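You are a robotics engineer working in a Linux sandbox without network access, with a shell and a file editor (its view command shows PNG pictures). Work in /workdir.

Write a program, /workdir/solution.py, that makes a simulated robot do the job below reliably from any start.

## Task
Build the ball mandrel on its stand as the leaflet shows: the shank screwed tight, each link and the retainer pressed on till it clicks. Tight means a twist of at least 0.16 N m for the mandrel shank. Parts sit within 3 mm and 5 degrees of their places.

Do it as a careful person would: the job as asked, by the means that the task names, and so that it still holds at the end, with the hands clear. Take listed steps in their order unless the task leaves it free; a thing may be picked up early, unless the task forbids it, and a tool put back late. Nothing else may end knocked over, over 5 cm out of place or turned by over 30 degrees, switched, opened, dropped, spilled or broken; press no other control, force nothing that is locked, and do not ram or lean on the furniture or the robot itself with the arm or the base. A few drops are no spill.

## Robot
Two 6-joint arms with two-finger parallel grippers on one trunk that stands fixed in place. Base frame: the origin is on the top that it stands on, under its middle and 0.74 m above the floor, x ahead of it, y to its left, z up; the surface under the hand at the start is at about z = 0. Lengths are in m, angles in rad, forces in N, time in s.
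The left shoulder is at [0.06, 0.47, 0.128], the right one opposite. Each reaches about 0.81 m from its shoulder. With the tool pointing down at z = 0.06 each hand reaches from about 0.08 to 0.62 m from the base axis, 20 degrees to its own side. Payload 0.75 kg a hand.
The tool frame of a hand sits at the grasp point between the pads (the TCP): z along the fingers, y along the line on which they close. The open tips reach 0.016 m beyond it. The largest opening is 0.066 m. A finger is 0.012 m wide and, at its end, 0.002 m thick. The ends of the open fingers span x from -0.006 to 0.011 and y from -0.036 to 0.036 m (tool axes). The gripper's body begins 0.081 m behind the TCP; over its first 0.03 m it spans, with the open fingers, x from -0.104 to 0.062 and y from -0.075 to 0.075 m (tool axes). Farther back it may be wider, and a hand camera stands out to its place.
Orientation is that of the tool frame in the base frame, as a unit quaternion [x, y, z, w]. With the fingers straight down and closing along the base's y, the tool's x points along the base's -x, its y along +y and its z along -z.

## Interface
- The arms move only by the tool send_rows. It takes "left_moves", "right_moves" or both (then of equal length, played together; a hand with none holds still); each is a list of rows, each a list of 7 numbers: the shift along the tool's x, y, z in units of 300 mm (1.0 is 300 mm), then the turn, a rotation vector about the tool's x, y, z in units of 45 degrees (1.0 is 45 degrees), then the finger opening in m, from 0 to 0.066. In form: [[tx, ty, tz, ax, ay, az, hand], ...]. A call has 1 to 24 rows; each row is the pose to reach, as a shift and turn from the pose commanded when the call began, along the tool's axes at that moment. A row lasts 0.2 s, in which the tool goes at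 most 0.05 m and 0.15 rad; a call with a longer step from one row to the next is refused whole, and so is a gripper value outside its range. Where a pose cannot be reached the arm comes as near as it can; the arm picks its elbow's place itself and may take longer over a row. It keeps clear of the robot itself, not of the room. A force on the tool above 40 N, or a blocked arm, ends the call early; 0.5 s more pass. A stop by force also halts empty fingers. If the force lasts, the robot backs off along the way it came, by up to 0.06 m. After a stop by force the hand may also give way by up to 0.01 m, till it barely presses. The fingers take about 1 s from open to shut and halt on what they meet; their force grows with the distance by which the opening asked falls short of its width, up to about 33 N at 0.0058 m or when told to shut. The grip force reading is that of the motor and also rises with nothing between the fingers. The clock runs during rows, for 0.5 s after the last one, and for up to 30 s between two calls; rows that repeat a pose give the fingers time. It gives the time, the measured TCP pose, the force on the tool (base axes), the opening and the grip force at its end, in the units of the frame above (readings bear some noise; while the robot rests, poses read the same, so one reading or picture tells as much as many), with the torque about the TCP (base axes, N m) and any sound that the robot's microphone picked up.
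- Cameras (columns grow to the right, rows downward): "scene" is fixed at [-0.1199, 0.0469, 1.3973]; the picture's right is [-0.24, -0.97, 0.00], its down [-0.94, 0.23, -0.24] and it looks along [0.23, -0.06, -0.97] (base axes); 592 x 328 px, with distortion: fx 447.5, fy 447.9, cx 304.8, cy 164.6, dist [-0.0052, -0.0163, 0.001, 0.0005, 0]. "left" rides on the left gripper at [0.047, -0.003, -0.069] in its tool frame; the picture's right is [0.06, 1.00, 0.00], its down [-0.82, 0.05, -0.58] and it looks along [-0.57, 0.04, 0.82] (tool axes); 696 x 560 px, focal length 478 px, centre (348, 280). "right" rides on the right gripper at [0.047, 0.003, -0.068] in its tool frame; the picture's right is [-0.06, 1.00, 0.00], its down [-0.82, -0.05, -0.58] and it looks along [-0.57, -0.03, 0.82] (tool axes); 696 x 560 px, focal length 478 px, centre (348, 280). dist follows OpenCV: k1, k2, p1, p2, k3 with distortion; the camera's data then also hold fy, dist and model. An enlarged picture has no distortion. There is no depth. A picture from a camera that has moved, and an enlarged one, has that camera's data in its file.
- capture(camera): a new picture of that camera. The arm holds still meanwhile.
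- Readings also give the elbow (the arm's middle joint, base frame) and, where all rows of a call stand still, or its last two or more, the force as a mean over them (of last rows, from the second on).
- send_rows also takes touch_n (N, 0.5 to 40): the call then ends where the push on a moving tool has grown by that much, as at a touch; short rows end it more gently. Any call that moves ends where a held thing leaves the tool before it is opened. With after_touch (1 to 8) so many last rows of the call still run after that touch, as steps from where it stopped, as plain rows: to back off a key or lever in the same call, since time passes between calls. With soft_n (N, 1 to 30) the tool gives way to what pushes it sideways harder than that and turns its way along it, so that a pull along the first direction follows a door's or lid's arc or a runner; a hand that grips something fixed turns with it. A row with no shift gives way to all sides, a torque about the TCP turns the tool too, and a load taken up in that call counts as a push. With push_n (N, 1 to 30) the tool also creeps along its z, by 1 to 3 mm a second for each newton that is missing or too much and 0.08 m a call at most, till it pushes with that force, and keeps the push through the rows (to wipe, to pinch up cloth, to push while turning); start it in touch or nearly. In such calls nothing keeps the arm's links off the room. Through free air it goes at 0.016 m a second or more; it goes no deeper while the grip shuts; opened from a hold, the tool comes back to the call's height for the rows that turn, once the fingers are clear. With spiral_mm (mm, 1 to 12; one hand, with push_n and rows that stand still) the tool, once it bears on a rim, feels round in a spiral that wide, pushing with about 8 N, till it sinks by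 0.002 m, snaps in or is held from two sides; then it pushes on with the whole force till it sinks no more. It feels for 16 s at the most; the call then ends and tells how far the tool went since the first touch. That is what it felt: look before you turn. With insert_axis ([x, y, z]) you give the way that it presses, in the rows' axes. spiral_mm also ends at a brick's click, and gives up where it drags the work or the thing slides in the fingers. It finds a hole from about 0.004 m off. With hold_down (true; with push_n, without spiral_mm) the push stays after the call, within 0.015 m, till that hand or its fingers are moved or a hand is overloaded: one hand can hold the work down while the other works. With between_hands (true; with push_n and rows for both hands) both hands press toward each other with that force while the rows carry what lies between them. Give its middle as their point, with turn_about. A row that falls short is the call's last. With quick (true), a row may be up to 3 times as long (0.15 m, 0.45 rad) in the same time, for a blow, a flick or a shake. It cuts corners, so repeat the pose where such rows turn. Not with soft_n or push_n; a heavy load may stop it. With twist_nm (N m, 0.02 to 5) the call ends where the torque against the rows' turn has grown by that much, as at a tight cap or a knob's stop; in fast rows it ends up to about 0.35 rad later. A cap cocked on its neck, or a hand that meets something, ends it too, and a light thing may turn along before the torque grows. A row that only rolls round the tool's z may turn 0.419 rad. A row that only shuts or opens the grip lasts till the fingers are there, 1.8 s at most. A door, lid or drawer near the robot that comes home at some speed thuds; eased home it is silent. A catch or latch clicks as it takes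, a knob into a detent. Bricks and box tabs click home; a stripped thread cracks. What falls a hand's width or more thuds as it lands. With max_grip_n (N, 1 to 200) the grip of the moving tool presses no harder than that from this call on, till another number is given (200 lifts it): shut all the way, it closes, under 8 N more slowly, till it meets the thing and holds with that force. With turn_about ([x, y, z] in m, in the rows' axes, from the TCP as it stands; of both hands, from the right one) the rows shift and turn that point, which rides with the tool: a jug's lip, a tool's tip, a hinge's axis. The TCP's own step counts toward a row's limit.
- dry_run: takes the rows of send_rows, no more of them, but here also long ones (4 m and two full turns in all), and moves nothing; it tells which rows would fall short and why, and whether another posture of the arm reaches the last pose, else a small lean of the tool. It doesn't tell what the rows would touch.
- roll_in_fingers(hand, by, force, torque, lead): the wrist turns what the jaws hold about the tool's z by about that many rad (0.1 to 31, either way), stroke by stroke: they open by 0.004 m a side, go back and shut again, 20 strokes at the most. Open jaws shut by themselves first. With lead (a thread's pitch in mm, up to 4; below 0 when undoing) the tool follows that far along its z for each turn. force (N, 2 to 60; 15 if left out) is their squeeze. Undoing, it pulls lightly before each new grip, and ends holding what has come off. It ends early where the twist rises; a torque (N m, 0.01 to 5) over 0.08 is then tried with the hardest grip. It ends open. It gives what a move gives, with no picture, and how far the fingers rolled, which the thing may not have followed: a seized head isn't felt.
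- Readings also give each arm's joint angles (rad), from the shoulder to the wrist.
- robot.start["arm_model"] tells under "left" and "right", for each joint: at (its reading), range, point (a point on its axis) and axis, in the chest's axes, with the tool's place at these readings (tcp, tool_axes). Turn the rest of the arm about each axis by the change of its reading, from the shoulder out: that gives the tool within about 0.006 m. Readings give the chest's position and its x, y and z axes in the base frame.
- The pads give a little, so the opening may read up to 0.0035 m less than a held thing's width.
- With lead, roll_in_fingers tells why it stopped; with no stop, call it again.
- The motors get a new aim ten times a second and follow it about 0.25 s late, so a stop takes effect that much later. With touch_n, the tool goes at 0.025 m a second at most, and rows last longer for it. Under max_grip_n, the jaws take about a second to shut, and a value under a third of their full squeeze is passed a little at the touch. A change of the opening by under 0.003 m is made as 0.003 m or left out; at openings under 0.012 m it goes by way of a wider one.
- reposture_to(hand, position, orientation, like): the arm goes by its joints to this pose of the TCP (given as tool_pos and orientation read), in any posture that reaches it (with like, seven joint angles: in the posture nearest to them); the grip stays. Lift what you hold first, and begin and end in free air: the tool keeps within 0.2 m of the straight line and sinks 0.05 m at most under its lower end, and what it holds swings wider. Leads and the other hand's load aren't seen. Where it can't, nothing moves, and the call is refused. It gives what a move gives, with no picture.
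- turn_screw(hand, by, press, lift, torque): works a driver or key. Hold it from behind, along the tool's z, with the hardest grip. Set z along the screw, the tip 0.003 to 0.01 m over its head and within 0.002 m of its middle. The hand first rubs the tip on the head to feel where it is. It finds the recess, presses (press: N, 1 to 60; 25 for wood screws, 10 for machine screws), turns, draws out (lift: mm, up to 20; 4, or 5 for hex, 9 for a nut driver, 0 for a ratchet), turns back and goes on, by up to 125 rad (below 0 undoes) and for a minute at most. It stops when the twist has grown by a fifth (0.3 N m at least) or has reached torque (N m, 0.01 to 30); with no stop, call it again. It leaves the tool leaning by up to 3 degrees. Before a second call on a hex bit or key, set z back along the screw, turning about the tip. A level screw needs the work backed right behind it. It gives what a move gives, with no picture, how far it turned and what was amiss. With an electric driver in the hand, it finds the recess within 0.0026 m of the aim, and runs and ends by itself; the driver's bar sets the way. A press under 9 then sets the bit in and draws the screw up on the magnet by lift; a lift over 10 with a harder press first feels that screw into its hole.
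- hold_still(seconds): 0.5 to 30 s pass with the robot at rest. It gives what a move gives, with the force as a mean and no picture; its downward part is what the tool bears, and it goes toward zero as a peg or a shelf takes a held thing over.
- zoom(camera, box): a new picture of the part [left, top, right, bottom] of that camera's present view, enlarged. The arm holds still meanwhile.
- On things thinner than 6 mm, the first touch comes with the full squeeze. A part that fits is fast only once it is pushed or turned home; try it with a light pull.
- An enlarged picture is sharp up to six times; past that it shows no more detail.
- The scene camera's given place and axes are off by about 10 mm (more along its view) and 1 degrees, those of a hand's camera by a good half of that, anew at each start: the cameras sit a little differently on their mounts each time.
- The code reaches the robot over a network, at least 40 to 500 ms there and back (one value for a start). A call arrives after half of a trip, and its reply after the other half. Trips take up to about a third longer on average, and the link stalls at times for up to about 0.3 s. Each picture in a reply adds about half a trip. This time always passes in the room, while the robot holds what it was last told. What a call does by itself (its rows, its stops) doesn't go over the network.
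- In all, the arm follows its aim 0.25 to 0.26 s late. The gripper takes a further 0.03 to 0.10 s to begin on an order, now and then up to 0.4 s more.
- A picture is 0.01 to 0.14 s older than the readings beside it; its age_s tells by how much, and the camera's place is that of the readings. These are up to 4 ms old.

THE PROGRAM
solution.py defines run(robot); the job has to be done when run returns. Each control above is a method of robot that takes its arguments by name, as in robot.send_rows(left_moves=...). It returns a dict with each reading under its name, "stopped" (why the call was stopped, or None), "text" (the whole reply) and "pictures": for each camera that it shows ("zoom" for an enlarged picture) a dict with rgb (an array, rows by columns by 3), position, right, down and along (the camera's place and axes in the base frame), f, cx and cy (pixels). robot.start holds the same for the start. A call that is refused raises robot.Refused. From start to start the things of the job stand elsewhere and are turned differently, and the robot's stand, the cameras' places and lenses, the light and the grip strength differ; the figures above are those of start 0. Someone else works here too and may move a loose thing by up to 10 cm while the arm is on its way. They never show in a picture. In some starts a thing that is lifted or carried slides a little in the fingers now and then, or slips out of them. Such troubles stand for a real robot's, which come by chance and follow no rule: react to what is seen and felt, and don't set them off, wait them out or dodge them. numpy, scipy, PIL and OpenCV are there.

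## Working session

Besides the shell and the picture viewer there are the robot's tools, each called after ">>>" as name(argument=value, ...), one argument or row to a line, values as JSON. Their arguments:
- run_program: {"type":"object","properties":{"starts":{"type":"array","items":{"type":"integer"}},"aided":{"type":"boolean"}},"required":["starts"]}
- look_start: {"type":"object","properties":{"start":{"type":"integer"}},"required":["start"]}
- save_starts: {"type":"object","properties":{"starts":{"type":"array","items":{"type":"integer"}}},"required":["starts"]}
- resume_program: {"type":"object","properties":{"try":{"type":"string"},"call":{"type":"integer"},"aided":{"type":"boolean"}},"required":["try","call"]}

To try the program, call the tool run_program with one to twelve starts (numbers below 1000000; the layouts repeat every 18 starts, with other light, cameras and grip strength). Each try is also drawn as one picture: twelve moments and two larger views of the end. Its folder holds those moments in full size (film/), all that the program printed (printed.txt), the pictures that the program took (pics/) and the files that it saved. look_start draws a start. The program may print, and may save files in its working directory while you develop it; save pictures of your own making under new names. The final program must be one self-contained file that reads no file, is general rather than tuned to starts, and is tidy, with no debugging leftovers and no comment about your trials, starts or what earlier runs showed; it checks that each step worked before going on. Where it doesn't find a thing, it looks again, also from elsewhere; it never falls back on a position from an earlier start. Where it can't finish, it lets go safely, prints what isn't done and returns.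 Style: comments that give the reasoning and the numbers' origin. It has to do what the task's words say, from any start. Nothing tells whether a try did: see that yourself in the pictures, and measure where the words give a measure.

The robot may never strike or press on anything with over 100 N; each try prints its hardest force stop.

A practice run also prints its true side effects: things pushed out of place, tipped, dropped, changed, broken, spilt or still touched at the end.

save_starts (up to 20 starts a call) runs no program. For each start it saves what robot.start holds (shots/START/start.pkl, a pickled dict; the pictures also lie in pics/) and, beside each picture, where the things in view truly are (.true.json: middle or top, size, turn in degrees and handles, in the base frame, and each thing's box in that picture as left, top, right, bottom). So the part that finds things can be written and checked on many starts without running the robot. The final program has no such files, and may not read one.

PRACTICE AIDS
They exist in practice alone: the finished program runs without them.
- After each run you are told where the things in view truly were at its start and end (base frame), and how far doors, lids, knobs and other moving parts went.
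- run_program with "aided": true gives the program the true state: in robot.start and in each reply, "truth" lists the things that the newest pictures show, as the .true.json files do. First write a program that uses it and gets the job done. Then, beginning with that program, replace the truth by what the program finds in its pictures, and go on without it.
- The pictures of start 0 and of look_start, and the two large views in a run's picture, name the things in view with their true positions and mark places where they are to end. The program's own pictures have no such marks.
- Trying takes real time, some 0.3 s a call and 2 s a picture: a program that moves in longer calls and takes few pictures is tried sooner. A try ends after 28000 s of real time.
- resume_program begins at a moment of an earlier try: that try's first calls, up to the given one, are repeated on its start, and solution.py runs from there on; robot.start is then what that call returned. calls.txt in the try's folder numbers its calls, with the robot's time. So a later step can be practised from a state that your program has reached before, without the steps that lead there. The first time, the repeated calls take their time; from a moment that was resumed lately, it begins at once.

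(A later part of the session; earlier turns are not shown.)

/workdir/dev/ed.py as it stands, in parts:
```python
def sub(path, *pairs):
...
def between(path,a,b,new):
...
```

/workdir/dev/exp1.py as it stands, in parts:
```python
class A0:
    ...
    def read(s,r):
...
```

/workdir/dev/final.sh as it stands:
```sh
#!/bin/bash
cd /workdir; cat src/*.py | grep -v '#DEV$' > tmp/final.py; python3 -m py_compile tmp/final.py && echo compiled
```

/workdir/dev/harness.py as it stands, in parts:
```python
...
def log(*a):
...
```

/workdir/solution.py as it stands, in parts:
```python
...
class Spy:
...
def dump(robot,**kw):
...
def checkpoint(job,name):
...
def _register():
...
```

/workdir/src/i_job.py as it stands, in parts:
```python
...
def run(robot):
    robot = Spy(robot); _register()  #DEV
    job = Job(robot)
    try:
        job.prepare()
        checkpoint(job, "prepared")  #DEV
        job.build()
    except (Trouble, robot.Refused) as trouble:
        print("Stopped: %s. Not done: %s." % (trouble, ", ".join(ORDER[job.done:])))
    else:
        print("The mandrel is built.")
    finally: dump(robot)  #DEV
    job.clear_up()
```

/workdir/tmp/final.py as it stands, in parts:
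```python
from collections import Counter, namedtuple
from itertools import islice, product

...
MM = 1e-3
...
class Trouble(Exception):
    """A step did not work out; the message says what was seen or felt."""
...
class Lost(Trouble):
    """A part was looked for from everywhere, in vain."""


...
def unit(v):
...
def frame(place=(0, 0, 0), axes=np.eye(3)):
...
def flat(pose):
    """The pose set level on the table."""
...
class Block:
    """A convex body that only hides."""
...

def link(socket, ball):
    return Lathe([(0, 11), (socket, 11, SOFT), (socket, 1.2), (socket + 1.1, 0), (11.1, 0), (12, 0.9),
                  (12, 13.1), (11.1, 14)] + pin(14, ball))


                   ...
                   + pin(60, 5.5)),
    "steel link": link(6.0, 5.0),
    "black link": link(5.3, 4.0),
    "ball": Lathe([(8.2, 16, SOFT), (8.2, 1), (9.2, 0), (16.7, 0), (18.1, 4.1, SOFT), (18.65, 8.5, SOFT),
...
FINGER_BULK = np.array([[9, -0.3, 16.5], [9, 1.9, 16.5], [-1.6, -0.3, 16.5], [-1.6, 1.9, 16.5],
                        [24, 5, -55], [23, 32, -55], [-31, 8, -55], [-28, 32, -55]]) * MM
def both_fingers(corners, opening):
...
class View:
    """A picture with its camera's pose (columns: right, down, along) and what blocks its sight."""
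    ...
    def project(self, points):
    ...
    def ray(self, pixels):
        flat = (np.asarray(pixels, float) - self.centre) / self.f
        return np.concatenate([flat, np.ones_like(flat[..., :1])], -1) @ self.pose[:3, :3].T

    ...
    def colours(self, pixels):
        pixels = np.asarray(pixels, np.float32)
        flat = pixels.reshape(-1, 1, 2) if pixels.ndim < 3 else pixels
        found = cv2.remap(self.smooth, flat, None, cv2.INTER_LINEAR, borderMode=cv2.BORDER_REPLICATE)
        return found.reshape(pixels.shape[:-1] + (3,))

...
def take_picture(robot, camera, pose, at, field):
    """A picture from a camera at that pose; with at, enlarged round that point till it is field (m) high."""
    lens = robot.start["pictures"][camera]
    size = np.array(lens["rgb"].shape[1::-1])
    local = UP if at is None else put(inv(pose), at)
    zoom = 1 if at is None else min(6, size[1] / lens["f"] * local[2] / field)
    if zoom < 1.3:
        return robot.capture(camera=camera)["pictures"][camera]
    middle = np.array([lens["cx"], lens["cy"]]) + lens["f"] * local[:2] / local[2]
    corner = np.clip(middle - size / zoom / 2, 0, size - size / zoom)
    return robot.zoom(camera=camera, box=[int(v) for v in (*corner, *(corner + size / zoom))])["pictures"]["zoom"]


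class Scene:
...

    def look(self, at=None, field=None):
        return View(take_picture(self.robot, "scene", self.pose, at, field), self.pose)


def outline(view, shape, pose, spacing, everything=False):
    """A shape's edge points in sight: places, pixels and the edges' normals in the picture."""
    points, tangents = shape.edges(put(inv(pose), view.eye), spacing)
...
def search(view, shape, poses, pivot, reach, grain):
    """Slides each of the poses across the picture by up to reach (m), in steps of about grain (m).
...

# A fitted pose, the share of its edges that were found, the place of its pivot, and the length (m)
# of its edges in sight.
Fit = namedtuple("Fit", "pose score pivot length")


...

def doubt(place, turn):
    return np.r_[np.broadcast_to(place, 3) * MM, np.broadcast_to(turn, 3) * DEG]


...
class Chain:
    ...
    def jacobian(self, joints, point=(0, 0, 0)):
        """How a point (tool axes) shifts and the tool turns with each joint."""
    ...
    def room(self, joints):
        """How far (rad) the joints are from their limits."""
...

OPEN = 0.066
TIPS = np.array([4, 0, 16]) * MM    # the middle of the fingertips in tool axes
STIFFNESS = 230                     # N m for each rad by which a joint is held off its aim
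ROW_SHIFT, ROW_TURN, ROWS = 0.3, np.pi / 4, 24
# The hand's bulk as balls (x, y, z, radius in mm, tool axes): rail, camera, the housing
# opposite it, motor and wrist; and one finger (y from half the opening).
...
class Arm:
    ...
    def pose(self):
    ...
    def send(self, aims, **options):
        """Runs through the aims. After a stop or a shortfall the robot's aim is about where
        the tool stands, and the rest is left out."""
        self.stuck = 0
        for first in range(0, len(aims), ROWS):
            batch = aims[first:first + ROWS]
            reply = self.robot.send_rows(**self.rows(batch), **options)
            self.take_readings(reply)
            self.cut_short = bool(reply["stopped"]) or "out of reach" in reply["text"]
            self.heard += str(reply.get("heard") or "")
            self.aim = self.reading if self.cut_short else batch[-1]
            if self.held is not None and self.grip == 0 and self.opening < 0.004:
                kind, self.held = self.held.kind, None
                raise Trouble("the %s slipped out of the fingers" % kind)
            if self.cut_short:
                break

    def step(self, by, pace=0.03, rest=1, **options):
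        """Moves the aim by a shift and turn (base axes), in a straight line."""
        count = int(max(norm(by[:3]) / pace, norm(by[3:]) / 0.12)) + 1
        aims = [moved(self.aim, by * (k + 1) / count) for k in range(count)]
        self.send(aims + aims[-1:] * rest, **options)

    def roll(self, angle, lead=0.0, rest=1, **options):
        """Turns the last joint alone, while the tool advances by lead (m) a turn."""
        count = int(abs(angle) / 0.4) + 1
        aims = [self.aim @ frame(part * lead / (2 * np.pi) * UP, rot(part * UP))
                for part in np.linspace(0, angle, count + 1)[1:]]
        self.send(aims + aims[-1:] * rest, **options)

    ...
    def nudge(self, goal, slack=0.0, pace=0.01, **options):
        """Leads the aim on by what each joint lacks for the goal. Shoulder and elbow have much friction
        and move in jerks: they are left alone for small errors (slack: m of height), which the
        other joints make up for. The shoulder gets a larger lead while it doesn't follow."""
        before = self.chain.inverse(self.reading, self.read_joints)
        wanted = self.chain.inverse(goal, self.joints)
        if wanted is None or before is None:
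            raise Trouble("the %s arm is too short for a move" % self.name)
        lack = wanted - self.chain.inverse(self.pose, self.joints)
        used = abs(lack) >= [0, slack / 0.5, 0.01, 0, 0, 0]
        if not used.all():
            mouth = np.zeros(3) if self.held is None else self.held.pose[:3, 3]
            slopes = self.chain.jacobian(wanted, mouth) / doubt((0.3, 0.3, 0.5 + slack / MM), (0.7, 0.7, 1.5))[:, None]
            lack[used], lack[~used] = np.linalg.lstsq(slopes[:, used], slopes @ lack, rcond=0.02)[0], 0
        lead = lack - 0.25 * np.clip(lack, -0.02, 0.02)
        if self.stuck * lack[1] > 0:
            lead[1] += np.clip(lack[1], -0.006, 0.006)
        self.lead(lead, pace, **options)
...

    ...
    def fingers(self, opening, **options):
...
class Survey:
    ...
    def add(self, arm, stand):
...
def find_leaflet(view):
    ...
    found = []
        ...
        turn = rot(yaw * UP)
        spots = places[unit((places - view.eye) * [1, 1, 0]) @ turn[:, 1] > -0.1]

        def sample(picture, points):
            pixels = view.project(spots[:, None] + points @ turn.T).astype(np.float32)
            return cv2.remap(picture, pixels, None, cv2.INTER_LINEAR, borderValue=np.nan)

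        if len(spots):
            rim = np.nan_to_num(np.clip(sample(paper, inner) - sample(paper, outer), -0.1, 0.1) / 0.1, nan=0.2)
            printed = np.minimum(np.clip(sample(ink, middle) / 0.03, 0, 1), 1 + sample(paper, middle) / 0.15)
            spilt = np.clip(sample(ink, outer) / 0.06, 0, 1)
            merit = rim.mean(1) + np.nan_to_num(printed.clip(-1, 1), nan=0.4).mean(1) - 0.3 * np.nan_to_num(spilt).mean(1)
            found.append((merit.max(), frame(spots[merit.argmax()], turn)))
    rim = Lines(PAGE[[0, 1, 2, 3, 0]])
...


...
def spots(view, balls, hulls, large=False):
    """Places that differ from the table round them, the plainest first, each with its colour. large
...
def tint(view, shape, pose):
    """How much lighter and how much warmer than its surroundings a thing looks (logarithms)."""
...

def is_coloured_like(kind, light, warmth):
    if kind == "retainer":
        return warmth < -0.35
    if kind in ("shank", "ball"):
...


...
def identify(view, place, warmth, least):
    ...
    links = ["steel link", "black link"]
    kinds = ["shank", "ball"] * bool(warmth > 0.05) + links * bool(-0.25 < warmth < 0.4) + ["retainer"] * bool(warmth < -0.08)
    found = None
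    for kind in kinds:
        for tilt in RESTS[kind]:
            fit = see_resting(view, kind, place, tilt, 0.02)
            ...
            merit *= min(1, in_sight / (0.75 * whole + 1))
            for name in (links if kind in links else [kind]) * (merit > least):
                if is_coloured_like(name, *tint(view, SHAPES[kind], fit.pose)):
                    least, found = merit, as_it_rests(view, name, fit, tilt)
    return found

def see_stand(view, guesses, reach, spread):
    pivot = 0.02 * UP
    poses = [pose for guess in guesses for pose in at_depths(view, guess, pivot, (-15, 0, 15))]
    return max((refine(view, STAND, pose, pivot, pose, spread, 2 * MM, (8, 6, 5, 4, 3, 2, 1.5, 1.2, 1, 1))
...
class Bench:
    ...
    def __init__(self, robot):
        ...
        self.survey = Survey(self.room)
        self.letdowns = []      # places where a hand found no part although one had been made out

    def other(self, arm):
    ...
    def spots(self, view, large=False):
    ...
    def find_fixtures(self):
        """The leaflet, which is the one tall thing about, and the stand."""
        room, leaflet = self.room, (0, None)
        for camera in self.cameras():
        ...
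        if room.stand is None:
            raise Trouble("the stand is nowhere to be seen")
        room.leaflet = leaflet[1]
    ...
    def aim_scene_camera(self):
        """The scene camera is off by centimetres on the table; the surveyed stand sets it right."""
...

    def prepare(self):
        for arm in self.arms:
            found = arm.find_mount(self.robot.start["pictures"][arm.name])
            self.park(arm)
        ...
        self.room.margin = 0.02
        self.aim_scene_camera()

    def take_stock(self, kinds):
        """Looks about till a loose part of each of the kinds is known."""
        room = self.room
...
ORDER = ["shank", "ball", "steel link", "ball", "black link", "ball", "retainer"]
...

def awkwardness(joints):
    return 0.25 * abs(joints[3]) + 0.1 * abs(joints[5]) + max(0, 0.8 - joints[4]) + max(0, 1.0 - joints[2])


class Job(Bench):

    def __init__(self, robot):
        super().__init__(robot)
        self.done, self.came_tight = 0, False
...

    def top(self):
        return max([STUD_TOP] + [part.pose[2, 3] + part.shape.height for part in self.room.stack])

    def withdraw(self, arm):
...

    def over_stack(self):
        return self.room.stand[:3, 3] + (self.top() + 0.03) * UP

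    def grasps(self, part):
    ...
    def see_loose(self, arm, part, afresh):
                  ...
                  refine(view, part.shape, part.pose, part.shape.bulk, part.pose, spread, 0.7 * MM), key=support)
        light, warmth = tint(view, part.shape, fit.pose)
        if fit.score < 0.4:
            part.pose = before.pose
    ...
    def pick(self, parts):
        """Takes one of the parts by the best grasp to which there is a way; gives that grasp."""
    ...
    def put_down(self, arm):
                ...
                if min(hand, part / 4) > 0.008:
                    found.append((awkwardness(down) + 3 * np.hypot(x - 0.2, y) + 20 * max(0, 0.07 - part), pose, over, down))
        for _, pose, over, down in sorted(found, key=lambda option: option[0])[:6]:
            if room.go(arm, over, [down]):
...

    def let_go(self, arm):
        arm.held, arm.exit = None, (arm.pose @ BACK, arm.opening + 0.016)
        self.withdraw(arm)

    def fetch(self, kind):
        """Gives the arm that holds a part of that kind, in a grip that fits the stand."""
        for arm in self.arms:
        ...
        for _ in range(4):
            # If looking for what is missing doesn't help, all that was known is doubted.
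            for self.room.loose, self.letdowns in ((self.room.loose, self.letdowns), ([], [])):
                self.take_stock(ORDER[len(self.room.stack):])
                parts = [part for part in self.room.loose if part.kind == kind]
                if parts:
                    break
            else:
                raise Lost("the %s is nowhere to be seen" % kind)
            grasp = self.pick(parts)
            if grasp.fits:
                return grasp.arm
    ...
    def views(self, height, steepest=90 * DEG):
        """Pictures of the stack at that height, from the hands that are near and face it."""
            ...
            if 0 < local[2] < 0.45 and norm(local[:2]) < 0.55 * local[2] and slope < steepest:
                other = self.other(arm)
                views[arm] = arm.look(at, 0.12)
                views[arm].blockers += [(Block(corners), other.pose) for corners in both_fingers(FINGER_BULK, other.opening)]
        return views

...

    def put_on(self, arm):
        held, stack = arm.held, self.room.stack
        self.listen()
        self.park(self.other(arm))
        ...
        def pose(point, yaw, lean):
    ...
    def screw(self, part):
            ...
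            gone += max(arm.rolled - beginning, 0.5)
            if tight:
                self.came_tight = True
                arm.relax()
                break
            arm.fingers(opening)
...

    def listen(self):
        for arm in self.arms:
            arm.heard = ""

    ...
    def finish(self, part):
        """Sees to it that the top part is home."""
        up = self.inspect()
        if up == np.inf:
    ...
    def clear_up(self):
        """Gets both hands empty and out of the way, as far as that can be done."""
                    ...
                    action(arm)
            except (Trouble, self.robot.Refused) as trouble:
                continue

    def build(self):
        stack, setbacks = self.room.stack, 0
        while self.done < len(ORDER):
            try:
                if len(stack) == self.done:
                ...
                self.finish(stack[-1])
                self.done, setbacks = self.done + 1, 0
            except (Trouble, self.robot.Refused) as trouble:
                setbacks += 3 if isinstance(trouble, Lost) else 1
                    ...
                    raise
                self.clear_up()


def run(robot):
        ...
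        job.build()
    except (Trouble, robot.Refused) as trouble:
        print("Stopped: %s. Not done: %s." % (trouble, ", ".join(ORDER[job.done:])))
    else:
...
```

```bash
cd /workdir && cat > tmp/tidy.py <<'EOF'
import sys; sys.path.insert(0,'dev')
from ed import *
sub('src/a_geom.py',
('from collections import Counter, namedtuple\n', '''"""Builds the ball mandrel on its stand: shank, ball, steel link, ball, black link, ball, retainer.

The bores leave well under a millimetre of play, while the soft arms lie millimetres and degrees off
their readings. So everything is measured in pictures, by fitting the things' known shapes to edges:

1. The leaflet and the stand are found, and pictures of the stand give the arms' and cameras' errors.
2. Each part is looked for on the table, looked at again from close by, and picked up.
3. Over the stand, its mouth is measured against the stack by both hands' cameras, and it is let down.
4. The shank is screwed down till the twist is felt; links and retainer are pressed till they click.
5. The part's height on the stack is checked. After a setback the hands are emptied and the step begins anew.

Lengths are in m, angles in rad and forces in N, unless a name or a comment says otherwise.
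"""

from collections import Counter, namedtuple
'''))

sub('src/c_vision.py',
('''        flat = (np.asarray(pixels, float) - self.centre) / self.f
        return np.concatenate([flat, np.ones_like(flat[..., :1])], -1) @ self.pose[:3, :3].T''',
'''        slopes = (np.asarray(pixels, float) - self.centre) / self.f
        return np.concatenate([slopes, np.ones_like(slopes[..., :1])], -1) @ self.pose[:3, :3].T'''),
('''        flat = pixels.reshape(-1, 1, 2) if pixels.ndim < 3 else pixels
        found = cv2.remap(self.smooth, flat, None,''','''        grid = pixels.reshape(-1, 1, 2) if pixels.ndim < 3 else pixels
        found = cv2.remap(self.smooth, grid, None,'''),
('''    """A picture from a camera at that pose; with at, enlarged round that point till it is field (m) high."""
''','''    """A picture from a camera at that pose; with at, enlarged round that point till it is field (m) high,
    but by no more than the six times up to which it is sharp."""
'''),
('''# A fitted pose, the share of its edges that were found, the place of its pivot, and the length (m)
# of its edges in sight.
''','''# A fitted pose, the share of its edges that were found, the place of its pivot, and the length (m)
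# of its edges in sight. Gleams and low contrast hide up to half of a true outline, and clutter meets
# about a third of a false one, so the scores asked for lie between 0.35 and 0.6.
'''),
('''def doubt(place, turn):
''','''def doubt(place, turn):
    """Six deviations in m and rad, from those of a place (mm) and a turn (degrees)."""
'''))

sub('src/e_arm.py',
('''OPEN = 0.066
''','''OPEN = 0.066                        # the largest opening
'''),
('''ROW_SHIFT, ROW_TURN, ROWS = 0.3, np.pi / 4, 24
''','''ROW_SHIFT, ROW_TURN, ROWS = 0.3, np.pi / 4, 24      # the rows' units, and how many a call takes
'''),
('''            if self.held is not None and self.grip == 0 and self.opening < 0.004:
''','''            # Each part is over 20 mm thick where it is gripped, so shut fingers are empty.
            if self.held is not None and self.grip == 0 and self.opening < 0.004:
'''),
('''        """Moves the aim by a shift and turn (base axes), in a straight line."""
''','''        """Moves the aim by a shift and turn (base axes), in a straight line, by at most pace (m) a row.
        The arm follows 0.25 s late, so rest rows stand still at the end."""
'''),
('''        """Turns the last joint alone, while the tool advances by lead (m) a turn."""
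''','''        """Turns the last joint alone, while the tool advances by lead (m) a turn. Such a row may turn 0.419 rad."""
'''),
('''            slopes = self.chain.jacobian(wanted, mouth) / doubt((0.3, 0.3, 0.5 + slack / MM), (0.7, 0.7, 1.5))[:, None]
''','''            allowed = doubt((0.3, 0.3, 0.5 + slack / MM), (0.7, 0.7, 1.5))
            slopes = self.chain.jacobian(wanted, mouth) / allowed[:, None]
'''),
('''    def look(self, at=None, field=None):
        camera = self.pose @ self.mount
        view = View(take_picture(self.robot, self.name, camera, at, field), camera)
        view.blockers = [(Block(corners), self.pose) for corners in both_fingers(FINGER_BULK, self.opening)]
        return view
''','''    def blockers(self):
        """The fingers, as things that block a camera's sight."""
        return [(Block(corners), self.pose) for corners in both_fingers(FINGER_BULK, self.opening)]

    def look(self, at=None, field=None):
        camera = self.pose @ self.mount
        view = View(take_picture(self.robot, self.name, camera, at, field), camera)
        view.blockers = self.blockers()
        return view
'''))

sub('src/g_find.py',
('''            merit = rim.mean(1) + np.nan_to_num(printed.clip(-1, 1), nan=0.4).mean(1) - 0.3 * np.nan_to_num(spilt).mean(1)
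''','''            merit = (rim.mean(1) + np.nan_to_num(printed.clip(-1, 1), nan=0.4).mean(1)
                     - 0.3 * np.nan_to_num(spilt).mean(1))
'''),
('''def is_coloured_like(kind, light, warmth):
''','''def is_coloured_like(kind, light, warmth):
    """The retainer is blue, shank and balls are of brass, and the links are grey, one light and one dark."""
'''),
('''    kinds = ["shank", "ball"] * bool(warmth > 0.05) + links * bool(-0.25 < warmth < 0.4) + ["retainer"] * bool(warmth < -0.08)
    found = None
    for kind in kinds:
''','''    # A spot's colour is blurred with the table's, so it only rules out what is far off.
    likely = {"shank": warmth > 0.05, "ball": warmth > 0.05, "retainer": warmth < -0.08,
              **dict.fromkeys(links, -0.25 < warmth < 0.4)}
    found = None
    for kind in filter(likely.get, ["shank", "ball", *links, "retainer"]):
'''),
('''            for name in (links if kind in links else [kind]) * (merit > least):
''','''            if merit <= least:
                continue
            for name in links if kind in links else [kind]:
'''),
('''def see_stand(view, guesses, reach, spread):
''','''def see_stand(view, guesses, reach, spread):
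    """The best fit of the stand within reach (m) of any of the guessed poses."""
'''))
s=open('src/g_find.py').read().rstrip('\n')+'\n\n\n'; open('src/g_find.py','w').write(s)

sub('src/h_job.py',
('''        """The leaflet, which is the one tall thing about, and the stand."""
''','''        """Finds the leaflet, which is the one tall thing about, and the stand. Of the leaflet's
        three points, a bright patch that merely has its outline gets no more than about half."""
'''),
('''    def prepare(self):
''','''    def prepare(self):
        """Finds the fixed things, and how far the arms and the cameras are off."""
'''))

sub('src/i_job.py',
('''class Job(Bench):

''','''class Job(Bench):
    """The building itself."""

'''),
('''def awkwardness(joints):
''','''def awkwardness(joints):
    """A cost for a posture: a rolled forearm or hand, a straight wrist and a stretched elbow steer less well."""
'''),
('''    def top(self):
''','''    def top(self):
        """The height of the stack's highest point."""
'''),
('''    def over_stack(self):
''','''    def over_stack(self):
        """Where a part's mouth is brought to by dead reckoning: 3 cm over the pin, thrice what the arm may sag."""
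'''),
('''        light, warmth = tint(view, part.shape, fit.pose)
        log(''','''        light, warmth = tint(view, part.shape, fit.pose)  #DEV
        log('''),
('''                    found.append((awkwardness(down) + 3 * np.hypot(x - 0.2, y) + 20 * max(0, 0.07 - part), pose, over, down))
''','''                    cost = awkwardness(down) + 3 * np.hypot(x - 0.2, y) + 20 * max(0, 0.07 - part)
                    found.append((cost, pose, over, down))
'''),
('''    def let_go(self, arm):
''','''    def let_go(self, arm):
        """Opens by 8 mm a side and backs off along the fingers."""
'''),
('''    def fetch(self, kind):
''','''    def find(self, kind):
        """The loose parts of a kind. If looking for what is missing doesn't help, all that was known is doubted."""
        for _ in range(2):
            self.take_stock(ORDER[len(self.room.stack):])
            parts = [part for part in self.room.loose if part.kind == kind]
            if parts:
                return parts
            self.room.loose, self.letdowns = [], []
        raise Lost("the %s is nowhere to be seen" % kind)

    def fetch(self, kind):
'''),
('''            # If looking for what is missing doesn't help, all that was known is doubted.
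            for self.room.loose, self.letdowns in ((self.room.loose, self.letdowns), ([], [])):
                self.take_stock(ORDER[len(self.room.stack):])
                parts = [part for part in self.room.loose if part.kind == kind]
                if parts:
                    break
            else:
                raise Lost("the %s is nowhere to be seen" % kind)
            grasp = self.pick(parts)
''','''            grasp = self.pick(self.find(kind))
'''),
('''                other = self.other(arm)
                views[arm] = arm.look(at, 0.12)
                views[arm].blockers += [(Block(corners), other.pose) for corners in both_fingers(FINGER_BULK, other.opening)]
''','''                views[arm] = arm.look(at, 0.12)
                views[arm].blockers += self.other(arm).blockers()
'''),
('''    def put_on(self, arm):
''','''    def put_on(self, arm):
        """Carries the held part to the stand and leaves it on the stack."""
'''),
('''    def listen(self):
''','''    def listen(self):
        """Forgets the sounds heard so far."""
'''),
('''        """Sees to it that the top part is home."""
''','''        """Sees to it that the top part is home, well within the 3 mm that are allowed."""
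'''),
('''            except (Trouble, self.robot.Refused) as trouble:
                log("  clear_up:", trouble)  #DEV
                continue

    def build(self):
''','''            except (Trouble, self.robot.Refused) as trouble:
                log("  clear_up:", trouble)  #DEV
                print("While clearing up: %s." % trouble)

    def build(self):
        """Puts the parts on in their order. Each step gets eight attempts, fewer if its part is not to be found."""
'''),
('''                self.done, setbacks = self.done + 1, 0
''','''                print("The %s is home." % stack[-1].kind)
                self.done, setbacks = self.done + 1, 0
'''),
('''                    raise
                self.clear_up()
''','''                    raise
                print("Once more, since %s." % trouble)
                self.clear_up()
'''),
('''    except (Trouble, robot.Refused) as trouble:
        print("Stopped''','''    except Exception as trouble:
        # Whatever it was, the hands still have to be emptied and taken out of the way.
        print("Stopped'''),
('''            if tight:
                self.came_tight = True
''','''            if tight:
                print("The shank came tight at %.2f N m." % (arm.twisting - friction))
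                self.came_tight = True
'''),
)
EOF
python3 tmp/tidy.py && bash dev/final.sh && awk 'length > 120 {print FILENAME": "FNR": "length}' tmp/final.py
cat > dev/lint.py <<'EOF'
import ast,sys,builtins,re
src=open(sys.argv[1]).read(); T=ast.parse(src)
top=set()
for n in T.body:
    if isinstance(n,(ast.FunctionDef,ast.ClassDef)): top.add(n.name)
    elif isinstance(n,(ast.Import,ast.ImportFrom)): top|={a.asname or a.name for a in n.names}
    elif isinstance(n,ast.Assign): top|={x.id for t in n.targets for x in ast.walk(t) if isinstance(x,ast.Name)}
loads={n.id for n in ast.walk(T) if isinstance(n,ast.Name) and isinstance(n.ctx,ast.Load)}
print('unused top',top-loads)
attrs={n.attr for n in ast.walk(T) if isinstance(n,ast.Attribute) and isinstance(n.ctx,ast.Load)}
for c in T.body:
    if isinstance(c,ast.ClassDef):
        for m in c.body:
            if isinstance(m,ast.FunctionDef) and m.name not in attrs and not m.name.startswith('__'): print('unused method',c.name,m.name)
print('attrs only stored',{n.attr for n in ast.walk(T) if isinstance(n,ast.Attribute) and isinstance(n.ctx,ast.Store)}-attrs)
def funcs(body):
    for n in body:
        if isinstance(n,ast.FunctionDef): yield n
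        elif isinstance(n,ast.ClassDef): yield from funcs(n.body)
for f in funcs(T.body):
    st={n.id for n in ast.walk(f) if isinstance(n,ast.Name) and isinstance(n.ctx,ast.Store)}|{n.arg for n in ast.walk(f) if isinstance(n,ast.arg)}|{n.name for n in ast.walk(f) if isinstance(n,(ast.ExceptHandler,ast.FunctionDef)) and n.name and n is not f}
    ld={n.id for n in ast.walk(f) if isinstance(n,ast.Name) and isinstance(n.ctx,ast.Load)}
    if st-ld-{'_','self'}: print(f.name,'unused',st-ld-{'_','self'})
    if ld-st-top-set(dir(builtins)): print(f.name,'UNDEFINED',ld-st-top-set(dir(builtins)))
    if st&top: print(f.name,'shadows',st&top)
for k,l in enumerate(src.split('\n'),1):
    if re.search(r'\b(trial|trials|start \d|earlier run|debug|DEV|truth|open\(|pickle)\b',l): print(k,l)
EOF
python3 dev/lint.py tmp/final.py
```

```text
compiled
unused top {'run'}
attrs only stored set()
edges unused {'eye'}
hides unused {'eye'}
edges unused {'eye', 'spacing'}
jacobian shadows {'link'}
find_leaflet shadows {'spots'}
take_off unused {'lean'}
screw unused {'lean'}
```

```bash
cd /workdir && cat > tmp/tidy2.py <<'EOF'
import sys; sys.path.insert(0,'dev')
from ed import *
sub('src/b_shapes.py',('def link(socket, ball):\n','def link_shape(socket, ball):\n    """A link with a socket and a ball end of these radii."""\n'),('link(6.0, 5.0)','link_shape(6.0, 5.0)'),('link(5.3, 4.0)','link_shape(5.3, 4.0)'))
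sub('src/e_arm.py',('Each part is over 20 mm thick where it is gripped, so shut fingers are empty.','No part is under 17 mm thick where it is gripped, so fingers that are all but shut are empty.'))
sub('src/g_find.py',
('''        spots = places[unit((places''','''        facing = places[unit((places'''),
('view.project(spots[:, None] + points','view.project(facing[:, None] + points'),
('        if len(spots):\n','        if len(facing):\n'),
('frame(spots[merit.argmax()], turn)','frame(facing[merit.argmax()], turn)'))
sub('src/h_job.py',
('''        """Finds the leaflet, which is the one tall thing about, and the stand. Of the leaflet's
        three points, a bright patch that merely has its outline gets no more than about half."""
''','''        """Finds the stand, and the leaflet, which is the one tall thing about. That is believed with
        well over half of its three points, and looked for till it has nearly two of them."""
'''),
('raise Trouble("the stand is nowhere to be seen")','raise Lost("the stand is nowhere to be seen")'),
('''        self.letdowns = []      #''','''        self.prepared = False
        self.letdowns = []      #'''),
('''        self.aim_scene_camera()

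''','''        self.aim_scene_camera()
        self.prepared = True

'''))
sub('src/a_geom.py',('"""A part was looked for from everywhere, in vain."""','"""A thing was looked for from everywhere, in vain."""'))
between('src/i_job.py','    def build(self):','    finally: dump(robot)','''    def build(self):
        """Puts the parts on in their order. Each step gets eight attempts, or three if something is lost."""
        stack, setbacks = self.room.stack, 0
        while self.done < len(ORDER):
            try:
                if not self.prepared:
                    self.prepare()
                    checkpoint(self, "prepared")  #DEV
                if len(stack) == self.done:
                    self.put_on(self.fetch(ORDER[self.done]))
                checkpoint(self, "on%d" % self.done)  #DEV
                self.finish(stack[-1])
                print("The %s is home." % stack[-1].kind)
                self.done, setbacks = self.done + 1, 0
                checkpoint(self, "done%d" % self.done)  #DEV
            except Exception as trouble:
                # A refused call, or a fit that breaks down on an odd picture, is a setback like any other.
                log("TROUBLE", repr(trouble) if not isinstance(trouble, Trouble) else trouble)  #DEV
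                setbacks += 3 if isinstance(trouble, Lost) else 1
                if setbacks > 7:
                    raise Trouble(trouble) from trouble
                print("Once more: %s." % trouble)
                self.clear_up()


def run(robot):
    robot = Spy(robot); _register()  #DEV
    job = Job(robot)
    try:
        job.build()
    except Trouble as trouble:
        print("Stopped: %s. Not done: %s." % (trouble, ", ".join(ORDER[job.done:])))
    else:
        print("The mandrel is built.")
''')
sub('src/i_job.py',('''            except (Trouble, self.robot.Refused) as trouble:
                log("  clear_up:"''','''            except Exception as trouble:
                log("  clear_up:"'''))
EOF
python3 tmp/tidy2.py && bash dev/final.sh && awk 'length > 120 {print FILENAME": "FNR": "length}' tmp/final.py; python3 dev/lint.py tmp/final.py; tail -62 tmp/final.py; grep -n -B3 "^# -----" tmp/final.py | cut -c1-110; cp tmp/final.py solution.py; cp solution.py keep/final_036.py; rm -rf keep/src_036; cp -r src keep/src_036
```

```text
compiled
unused top {'run'}
attrs only stored set()
edges unused {'eye'}
hides unused {'eye'}
edges unused {'spacing', 'eye'}
take_off unused {'lean'}
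screw unused {'lean'}
            self.take_off(part)
            raise Trouble("the %s sat askew" % part.kind)
        if part.kind == "shank":
            self.screw(part)
            if self.inspect() > 1.5 * MM:
                raise Trouble("the shank is tight before it is down")
        elif part.kind == "ball":
            if up > 1.5 * MM:
                self.press(part)
                if self.inspect() > 2 * MM:
                    self.take_off(part)
                    raise Trouble("a ball stuck on its way down")
        else:
            # Unclicked it stands only 0.7 mm higher, so the sound has to tell.
            if up > 2.5 * MM:
                self.listen()
            if not self.clicked():
                self.press(part)
                if self.inspect() > 2.5 * MM or not self.clicked():
                    raise Trouble("the %s does not click home" % part.kind)

    # ------------------------------------------------------------ the whole

    def clear_up(self):
        """Gets both hands empty and out of the way, as far as that can be done."""
        for action, arm in product((self.withdraw, self.put_down, self.park, self.park), self.arms):
            try:
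                if action != self.put_down or arm.held is not None:
                    action(arm)
            except Exception as trouble:
                print("While clearing up: %s." % trouble)

    def build(self):
        """Puts the parts on in their order. Each step gets eight attempts, or three if something is lost."""
        stack, setbacks = self.room.stack, 0
        while self.done < len(ORDER):
            try:
                if not self.prepared:
                    self.prepare()
                if len(stack) == self.done:
                    self.put_on(self.fetch(ORDER[self.done]))
                self.finish(stack[-1])
                print("The %s is home." % stack[-1].kind)
                self.done, setbacks = self.done + 1, 0
            except Exception as trouble:
                # A refused call, or a fit that breaks down on an odd picture, is a setback like any other.
                setbacks += 3 if isinstance(trouble, Lost) else 1
                if setbacks > 7:
                    raise Trouble(trouble) from trouble
                print("Once more: %s." % trouble)
                self.clear_up()


def run(robot):
    job = Job(robot)
    try:
        job.build()
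    except Trouble as trouble:
        print("Stopped: %s. Not done: %s." % (trouble, ", ".join(ORDER[job.done:])))
    else:
        print("The mandrel is built.")
    job.clear_up()
39-    """A thing was looked for from everywhere, in vain."""
40-
41-
42:# ---------------------------------------------------------------- poses (4 x 4 matrices)
--
123-    return rot(yaw * UP) @ rot(-pitch * Y) @ np.diag([-1.0, 1.0, -1.0])
124-
125-
126:# ---------------------------------------------------------------- shapes
--
319-    return [(corners + opening / 2 * Y) * [1, side, 1] for side in (-1, 1)]
320-
321-
322:# ---------------------------------------------------------------- fitting shapes to pictures
--
530-    return [shifted(pose, unit(put(pose, pivot) - view.eye) * step * MM) for step in steps]
531-
532-
533:# ---------------------------------------------------------------- an arm's kinematics
--
596-        return float(np.minimum(joints - self.range[:, 0], self.range[:, 1] - joints).min())
597-
598-
599:# ---------------------------------------------------------------- one arm with its camera
--
853-        return fit.score > 0.8
854-
855-
856:# ---------------------------------------------------------------- what stands where
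--
1003-        return misfit(x)
1004-
1005-
1006:# ---------------------------------------------------------------- searching a picture
--
1178-                for _, pose in search(view, STAND, poses, pivot, reach, 2 * MM)[:3]), key=lambda fit: fit
1179-
1180-
1181:# ---------------------------------------------------------------- finding one's way about
--
1327-                break
1328-
1329-
1330:# ---------------------------------------------------------------- the job
```

>>> run_program(
  starts=[85,87,88,89,90,91,92,93,94,95,96,97],
)

```text
start 85: the program ran to its end; ended at 916 s after 615 calls; force stops 0; side effects: none; picture: runs/036_start85/film.png
truly, at the start (base frame, m): mandrel ball middle [0.159, 0.168, 0.009], turned -146.0 degrees; mandrel ball middle [0.353, 0.283, 0.009], turned -102.0 degrees; mandrel ball middle [0.329, 0.194, 0.009], turned 38.0 degrees; mandrel shank middle [0.147, -0.13, 0.019], turned 46.0 degrees; steel mandrel link middle [0.31, -0.2, 0.01], turned -132.0 degrees; black mandrel link middle [0.208, 0.054, 0.01], turned 3.0 degrees; blue ball retainer middle [0.375, -0.009, 0.009], turned 108.0 degrees; leaflet middle [0.59, -0.13, 0.133], turned -86.0 degrees
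truly, at the end (base frame, m): mandrel ball middle [0.238, -0.022, 0.109], turned 9.0 degrees; mandrel ball middle [0.238, -0.022, 0.141], turned 23.0 degrees; mandrel ball middle [0.238, -0.022, 0.172], turned 172.0 degrees; mandrel shank middle [0.238, -0.022, 0.084], turned -19.0 degrees; steel mandrel link middle [0.238, -0.022, 0.139], turned -18.0 degrees; black mandrel link middle [0.238, -0.022, 0.171], turned 20.0 degrees; blue ball retainer middle [0.238, -0.022, 0.191], turned 99.0 degrees
The shank came tight at 0.34 N m.
The shank is home.
The ball is home.
The steel link is home.
The ball is home.
The black link is home.
Once more: the ball is no longer where it was.
The ball is home.
The retainer is home.
The mandrel is built.

start 87: the program ran to its end; ended at 814 s after 531 calls; force stops 0; side effects: none; picture: runs/036_start87/film.png
truly, at the start (base frame, m): mandrel ball middle [0.319, 0.269, 0.009], turned -123.0 degrees; mandrel ball middle [0.186, 0.148, 0.009], turned -176.0 degrees; mandrel ball middle [0.069, 0.294, 0.009], turned 11.0 degrees; mandrel shank middle [0.171, -0.069, 0.02], turned -173.0 degrees; steel mandrel link middle [0.188, -0.168, 0.01], turned 65.0 degrees; black mandrel link middle [0.243, -0.254, 0.01], turned -26.0 degrees; blue ball retainer middle [0.342, -0.237, 0.009], turned 42.0 degrees; leaflet middle [0.515, -0.133, 0.133], turned -78.0 degrees
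truly, at the end (base frame, m): mandrel ball middle [0.238, -0.022, 0.141], turned 5.0 degrees; mandrel ball middle [0.238, -0.022, 0.172], turned 25.0 degrees; mandrel ball middle [0.238, -0.022, 0.109], turned -179.0 degrees; mandrel shank middle [0.238, -0.022, 0.084], turned 155.0 degrees; steel mandrel link middle [0.238, -0.022, 0.139], turned 56.0 degrees; black mandrel link middle [0.238, -0.022, 0.171], turned -16.0 degrees; blue ball retainer middle [0.238, -0.022, 0.191], turned -128.0 degrees; leaflet middle [0.515, -0.133, 0.133], turned -78.0 degrees
The shank came tight at 0.36 N m.
The shank is home.
The ball is home.
The steel link is home.
Once more: the ball lies otherwise than it seemed.
The ball is home.
The black link is home.
The ball is home.
The retainer is home.
The mandrel is built.

start 88: the program ran to its end; ended at 772 s after 529 calls; force stops 0; side effects: none; picture: runs/036_start88/film.png
truly, at the start (base frame, m): mandrel ball middle [0.341, 0.337, 0.009], turned -123.0 degrees; mandrel ball middle [0.179, 0.076, 0.009], turned -99.0 degrees; mandrel ball middle [0.231, 0.201, 0.009], turned -92.0 degrees; mandrel shank middle [0.398, 0.085, 0.019], turned 83.0 degrees; steel mandrel link middle [0.136, -0.272, 0.01], turned -88.0 degrees; black mandrel link middle [0.154, -0.203, 0.01], turned -17.0 degrees; blue ball retainer middle [0.33, -0.149, 0.009], turned -55.0 degrees; leaflet middle [0.579, -0.064, 0.133], turned -93.0 degrees
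truly, at the end (base frame, m): mandrel ball middle [0.288, 0.028, 0.109], turned 41.0 degrees; mandrel ball middle [0.288, 0.027, 0.172], turned -144.0 degrees; mandrel ball middle [0.288, 0.028, 0.141], turned 103.0 degrees; mandrel shank middle [0.288, 0.028, 0.084], turned 23.0 degrees; steel mandrel link middle [0.288, 0.028, 0.139], turned -44.0 degrees; black mandrel link middle [0.288, 0.028, 0.171], turned -39.0 degrees; blue ball retainer middle [0.288, 0.028, 0.191], turned 23.0 degrees
The shank came tight at 0.29 N m.
The shank is home.
The ball is home.
The steel link is home.
The ball is home.
The black link is home.
The ball is home.
The retainer is home.
The mandrel is built.

start 89: the program ran to its end; ended at 1057 s after 678 calls; force stops 0; side effects: none; picture: runs/036_start89/film.png
truly, at the start (base frame, m): mandrel ball middle [0.031, 0.179, 0.009], turned 101.0 degrees; mandrel ball middle [0.235, 0.301, 0.009], turned 93.0 degrees; mandrel ball middle [0.343, 0.303, 0.009], turned 80.0 degrees; mandrel shank middle [0.291, 0.143, 0.019], turned -147.0 degrees; steel mandrel link middle [0.296, -0.127, 0.01], turned -51.0 degrees; black mandrel link middle [0.204, -0.145, 0.01], turned 65.0 degrees; blue ball retainer middle [0.303, -0.205, 0.009], turned -138.0 degrees; leaflet middle [0.54, -0.11, 0.133], turned -73.0 degrees
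truly, at the end (base frame, m): mandrel ball middle [0.238, -0.022, 0.141], turned -75.0 degrees; mandrel ball middle [0.238, -0.022, 0.109], turned -128.0 degrees; mandrel ball middle [0.238, -0.022, 0.172], turned -155.0 degrees; mandrel shank middle [0.238, -0.022, 0.084], turned 143.0 degrees; steel mandrel link middle [0.238, -0.022, 0.139], turned -23.0 degrees; black mandrel link middle [0.238, -0.022, 0.171], turned -68.0 degrees; blue ball retainer middle [0.238, -0.022, 0.191], turned 82.0 degrees
The shank came tight at 0.30 N m.
The shank is home.
The ball is home.
The steel link is home.
The ball is home.
Once more: the black link slipped out of the fingers.
The black link is home.
The ball is home.
The retainer is home.
The mandrel is built.

start 90: the program ran to its end; ended at 1007 s after 551 calls; force stops 0; side effects: none; picture: runs/036_start90/film.png
truly, at the start (base frame, m): mandrel ball middle [0.378, 0.243, 0.009], turned 76.0 degrees; mandrel ball middle [0.248, 0.221, 0.009], turned -169.0 degrees; mandrel ball middle [0.172, 0.333, 0.009], turned -177.0 degrees; mandrel shank middle [0.141, 0.006, 0.019], turned 127.0 degrees; steel mandrel link middle [0.39, -0.117, 0.01], turned -103.0 degrees; black mandrel link middle [0.383, -0.007, 0.01], turned -112.0 degrees; blue ball retainer middle [0.127, -0.337, 0.009], turned -135.0 degrees; leaflet middle [0.633, 0.098, 0.133], turned -95.0 degrees
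truly, at the end (base frame, m): mandrel ball middle [0.288, 0.028, 0.172], turned -149.0 degrees; mandrel ball middle [0.288, 0.028, 0.141], turned -20.0 degrees; mandrel ball middle [0.288, 0.028, 0.109], turned -27.0 degrees; mandrel shank middle [0.288, 0.028, 0.084], turned 171.0 degrees; steel mandrel link middle [0.288, 0.028, 0.139], turned 172.0 degrees; black mandrel link middle [0.288, 0.028, 0.171], turned -36.0 degrees; blue ball retainer middle [0.288, 0.028, 0.191], turned 14.0 degrees
The shank came tight at 0.29 N m.
The shank is home.
The ball is home.
The steel link is home.
The ball is home.
The black link is home.
The ball is home.
The retainer is home.
The mandrel is built.

start 91: the program ran to its end; ended at 879 s after 624 calls; force stops 0; side effects: none; picture: runs/036_start91/film.png
truly, at the start (base frame, m): mandrel ball middle [0.087, 0.059, 0.009], turned -87.0 degrees; mandrel ball middle [0.195, -0.107, 0.009], turned 147.0 degrees; mandrel ball middle [0.367, 0.212, 0.009], turned -75.0 degrees; mandrel shank middle [0.106, -0.056, 0.019], turned 157.0 degrees; steel mandrel link middle [0.347, -0.215, 0.01], turned -3.0 degrees; black mandrel link middle [0.416, -0.081, 0.01], turned 135.0 degrees; blue ball retainer middle [0.374, -0.303, 0.009], turned 31.0 degrees; leaflet middle [0.605, -0.071, 0.133], turned -77.0 degrees
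truly, at the end (base frame, m): mandrel ball middle [0.288, -0.072, 0.172], turned -7.0 degrees; mandrel ball middle [0.288, -0.072, 0.141], turned -93.0 degrees; mandrel ball middle [0.288, -0.073, 0.109], turned -39.0 degrees; mandrel shank middle [0.288, -0.072, 0.084], turned -161.0 degrees; steel mandrel link middle [0.288, -0.072, 0.139], turned -16.0 degrees; black mandrel link middle [0.288, -0.072, 0.171], turned -21.0 degrees; blue ball retainer middle [0.288, -0.072, 0.191], turned -87.0 degrees
The shank came tight at 0.34 N m.
The shank is home.
The ball is home.
The steel link is home.
The ball is home.
The black link is home.
The ball is home.
The retainer is home.
The mandrel is built.

start 92: the program ran to its end; ended at 854 s after 585 calls; force stops 0; side effects: none; picture: runs/036_start92/film.png
truly, at the start (base frame, m): mandrel ball middle [0.355, 0.076, 0.009], turned 34.0 degrees; mandrel ball middle [0.207, 0.096, 0.009], turned -163.0 degrees; mandrel ball middle [0.378, 0.219, 0.009], turned 141.0 degrees; mandrel shank middle [0.304, -0.203, 0.019], turned 27.0 degrees; steel mandrel link middle [0.266, 0.073, 0.01], turned -63.0 degrees; black mandrel link middle [0.386, -0.116, 0.01], turned 126.0 degrees; blue ball retainer middle [0.177, -0.019, 0.009], turned 170.0 degrees; leaflet middle [0.54, -0.09, 0.133], turned -88.0 degrees
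truly, at the end (base frame, m): mandrel ball middle [0.288, -0.072, 0.172], turned 71.0 degrees; mandrel ball middle [0.288, -0.072, 0.109], turned -92.0 degrees; mandrel ball middle [0.288, -0.072, 0.141], turned 176.0 degrees; mandrel shank middle [0.288, -0.072, 0.084], turned -18.0 degrees; steel mandrel link middle [0.288, -0.072, 0.139], turned -43.0 degrees; black mandrel link middle [0.288, -0.072, 0.171], turned -31.0 degrees; blue ball retainer middle [0.288, -0.072, 0.191], turned -145.0 degrees
The shank came tight at 0.37 N m.
The shank is home.
The ball is home.
The steel link is home.
The ball is home.
The black link is home.
The ball is home.
The retainer is home.
The mandrel is built.

start 93: the program ran to its end; ended at 1089 s after 540 calls; force stops 0; side effects: none; picture: runs/036_start93/film.png
truly, at the start (base frame, m): mandrel ball middle [0.315, 0.231, 0.009], turned -5.0 degrees; mandrel ball middle [0.112, 0.038, 0.009], turned 124.0 degrees; mandrel ball middle [0.166, 0.155, 0.009], turned 84.0 degrees; mandrel shank middle [0.33, 0.094, 0.019], turned 121.0 degrees; steel mandrel link middle [0.335, -0.226, 0.01], turned -110.0 degrees; black mandrel link middle [0.214, -0.178, 0.01], turned -150.0 degrees; blue ball retainer middle [0.394, -0.205, 0.009], turned -97.0 degrees; leaflet middle [0.562, -0.109, 0.133], turned -88.0 degrees
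truly, at the end (base frame, m): mandrel ball middle [0.288, -0.072, 0.141], turned 166.0 degrees; mandrel ball middle [0.288, -0.072, 0.172], turned -155.0 degrees; mandrel ball middle [0.288, -0.072, 0.109], turned -76.0 degrees; mandrel shank middle [0.288, -0.072, 0.084], turned 45.0 degrees; steel mandrel link middle [0.288, -0.072, 0.139], turned 135.0 degrees; black mandrel link middle [0.288, -0.072, 0.171], turned -17.0 degrees; blue ball retainer middle [0.288, -0.072, 0.191], turned -142.0 degrees
The shank came tight at 0.36 N m.
The shank is home.
The ball is home.
The steel link is home.
The ball is home.
The black link is home.
The ball is home.
The retainer is home.
The mandrel is built.

start 94: the program ran to its end; ended at 947 s after 535 calls; force stops 0; side effects: none; picture: runs/036_start94/film.png
truly, at the start (base frame, m): mandrel ball middle [0.081, -0.164, 0.009], turned 18.0 degrees; mandrel ball middle [0.075, -0.248, 0.009], turned -23.0 degrees; mandrel ball middle [0.22, 0.05, 0.009], turned 26.0 degrees; mandrel shank middle [0.222, 0.25, 0.019], turned 1.0 degrees; steel mandrel link middle [0.011, 0.286, 0.01], turned -60.0 degrees; black mandrel link middle [0.12, 0.197, 0.01], turned -159.0 degrees; blue ball retainer middle [0.137, 0.353, 0.009], turned 171.0 degrees
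truly, at the end (base frame, m): mandrel ball middle [0.112, 0.072, 0.141], turned 174.0 degrees; mandrel ball middle [0.112, 0.072, 0.109], turned 132.0 degrees; mandrel ball middle [0.112, 0.072, 0.172], turned 82.0 degrees; mandrel shank middle [0.112, 0.072, 0.084], turned 11.0 degrees; steel mandrel link middle [0.112, 0.072, 0.139], turned 2.0 degrees; black mandrel link middle [0.112, 0.072, 0.171], turned 25.0 degrees; blue ball retainer middle [0.112, 0.072, 0.191], turned 0.0 degrees
The shank came tight at 0.30 N m.
The shank is home.
The ball is home.
The steel link is home.
The ball is home.
The black link is home.
The ball is home.
The retainer is home.
The mandrel is built.

start 95: the program ran to its end; ended at 923 s after 552 calls; force stops 0; side effects: none; picture: runs/036_start95/film.png
truly, at the start (base frame, m): mandrel ball middle [0.186, -0.073, 0.009], turned 159.0 degrees; mandrel ball middle [0.138, 0.005, 0.009], turned 123.0 degrees; mandrel ball middle [0.26, 0.279, 0.009], turned 12.0 degrees; mandrel shank middle [0.204, 0.375, 0.019], turned -100.0 degrees; steel mandrel link middle [0.233, -0.176, 0.01], turned 59.0 degrees; black mandrel link middle [0.327, -0.25, 0.01], turned -135.0 degrees; blue ball retainer middle [0.382, -0.026, 0.009], turned 159.0 degrees; leaflet middle [0.614, 0.104, 0.133], turned -83.0 degrees
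truly, at the end (base frame, m): mandrel ball middle [0.288, 0.028, 0.141], turned 87.0 degrees; mandrel ball middle [0.288, 0.028, 0.172], turned 48.0 degrees; mandrel ball middle [0.288, 0.028, 0.109], turned 177.0 degrees; mandrel shank middle [0.288, 0.028, 0.084], turned 23.0 degrees; steel mandrel link middle [0.288, 0.028, 0.139], turned 170.0 degrees; black mandrel link middle [0.288, 0.028, 0.171], turned 171.0 degrees; blue ball retainer middle [0.288, 0.028, 0.191], turned 139.0 degrees
The shank came tight at 0.32 N m.
The shank is home.
Once more: the ball is no longer where it was.
The ball is home.
The steel link is home.
The ball is home.
The black link is home.
The ball is home.
The retainer is home.
The mandrel is built.

start 96: the program ran to its end; ended at 815 s after 553 calls; force stops 0; side effects: none; picture: runs/036_start96/film.png
truly, at the start (base frame, m): mandrel ball middle [0.243, 0.119, 0.009], turned -24.0 degrees; mandrel ball middle [0.312, 0.072, 0.009], turned -55.0 degrees; mandrel ball middle [0.427, 0.029, 0.009], turned -152.0 degrees; mandrel shank middle [0.124, 0.058, 0.019], turned 143.0 degrees; steel mandrel link middle [0.389, -0.18, 0.01], turned -56.0 degrees; black mandrel link middle [0.189, -0.109, 0.01], turned 101.0 degrees; blue ball retainer middle [0.054, -0.129, 0.009], turned -117.0 degrees; leaflet middle [0.594, -0.189, 0.133], turned -97.0 degrees
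truly, at the end (base frame, m): mandrel ball middle [0.288, -0.072, 0.109], turned -95.0 degrees; mandrel ball middle [0.288, -0.072, 0.172], turned -125.0 degrees; mandrel ball middle [0.288, -0.072, 0.141], turned -152.0 degrees; mandrel shank middle [0.288, -0.072, 0.084], turned -178.0 degrees; steel mandrel link middle [0.288, -0.072, 0.139], turned 153.0 degrees; black mandrel link middle [0.288, -0.072, 0.171], turned 141.0 degrees; blue ball retainer middle [0.288, -0.072, 0.191], turned 78.0 degrees
The shank came tight at 0.48 N m.
The shank is home.
The ball is home.
The steel link is home.
The ball is home.
The black link is home.
The ball is home.
The retainer is home.
The mandrel is built.

start 97: the program ran to its end; ended at 943 s after 544 calls; force stops 0; side effects: none; picture: runs/036_start97/film.png
truly, at the start (base frame, m): mandrel ball middle [0.403, 0.304, 0.009], turned -71.0 degrees; mandrel ball middle [0.323, 0.053, 0.009], turned -154.0 degrees; mandrel ball middle [0.411, 0.196, 0.009], turned -144.0 degrees; mandrel shank middle [0.172, -0.177, 0.019], turned -90.0 degrees; steel mandrel link middle [0.285, -0.186, 0.01], turned 17.0 degrees; black mandrel link middle [0.237, -0.266, 0.01], turned -172.0 degrees; blue ball retainer middle [0.415, -0.33, 0.009], turned 114.0 degrees; leaflet middle [0.612, 0.048, 0.133], turned -77.0 degrees
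truly, at the end (base frame, m): mandrel ball middle [0.288, -0.072, 0.109], turned 39.0 degrees; mandrel ball middle [0.288, -0.072, 0.172], turned -123.0 degrees; mandrel ball middle [0.288, -0.072, 0.141], turned 116.0 degrees; mandrel shank middle [0.288, -0.072, 0.084], turned -18.0 degrees; steel mandrel link middle [0.288, -0.072, 0.139], turned -20.0 degrees; black mandrel link middle [0.288, -0.072, 0.171], turned 146.0 degrees; blue ball retainer middle [0.288, -0.072, 0.191], turned -7.0 degrees
The shank came tight at 0.30 N m.
The shank is home.
The ball is home.
The steel link is home.
The ball is home.
The black link is home.
The ball is home.
The retainer is home.
The mandrel is built.
```

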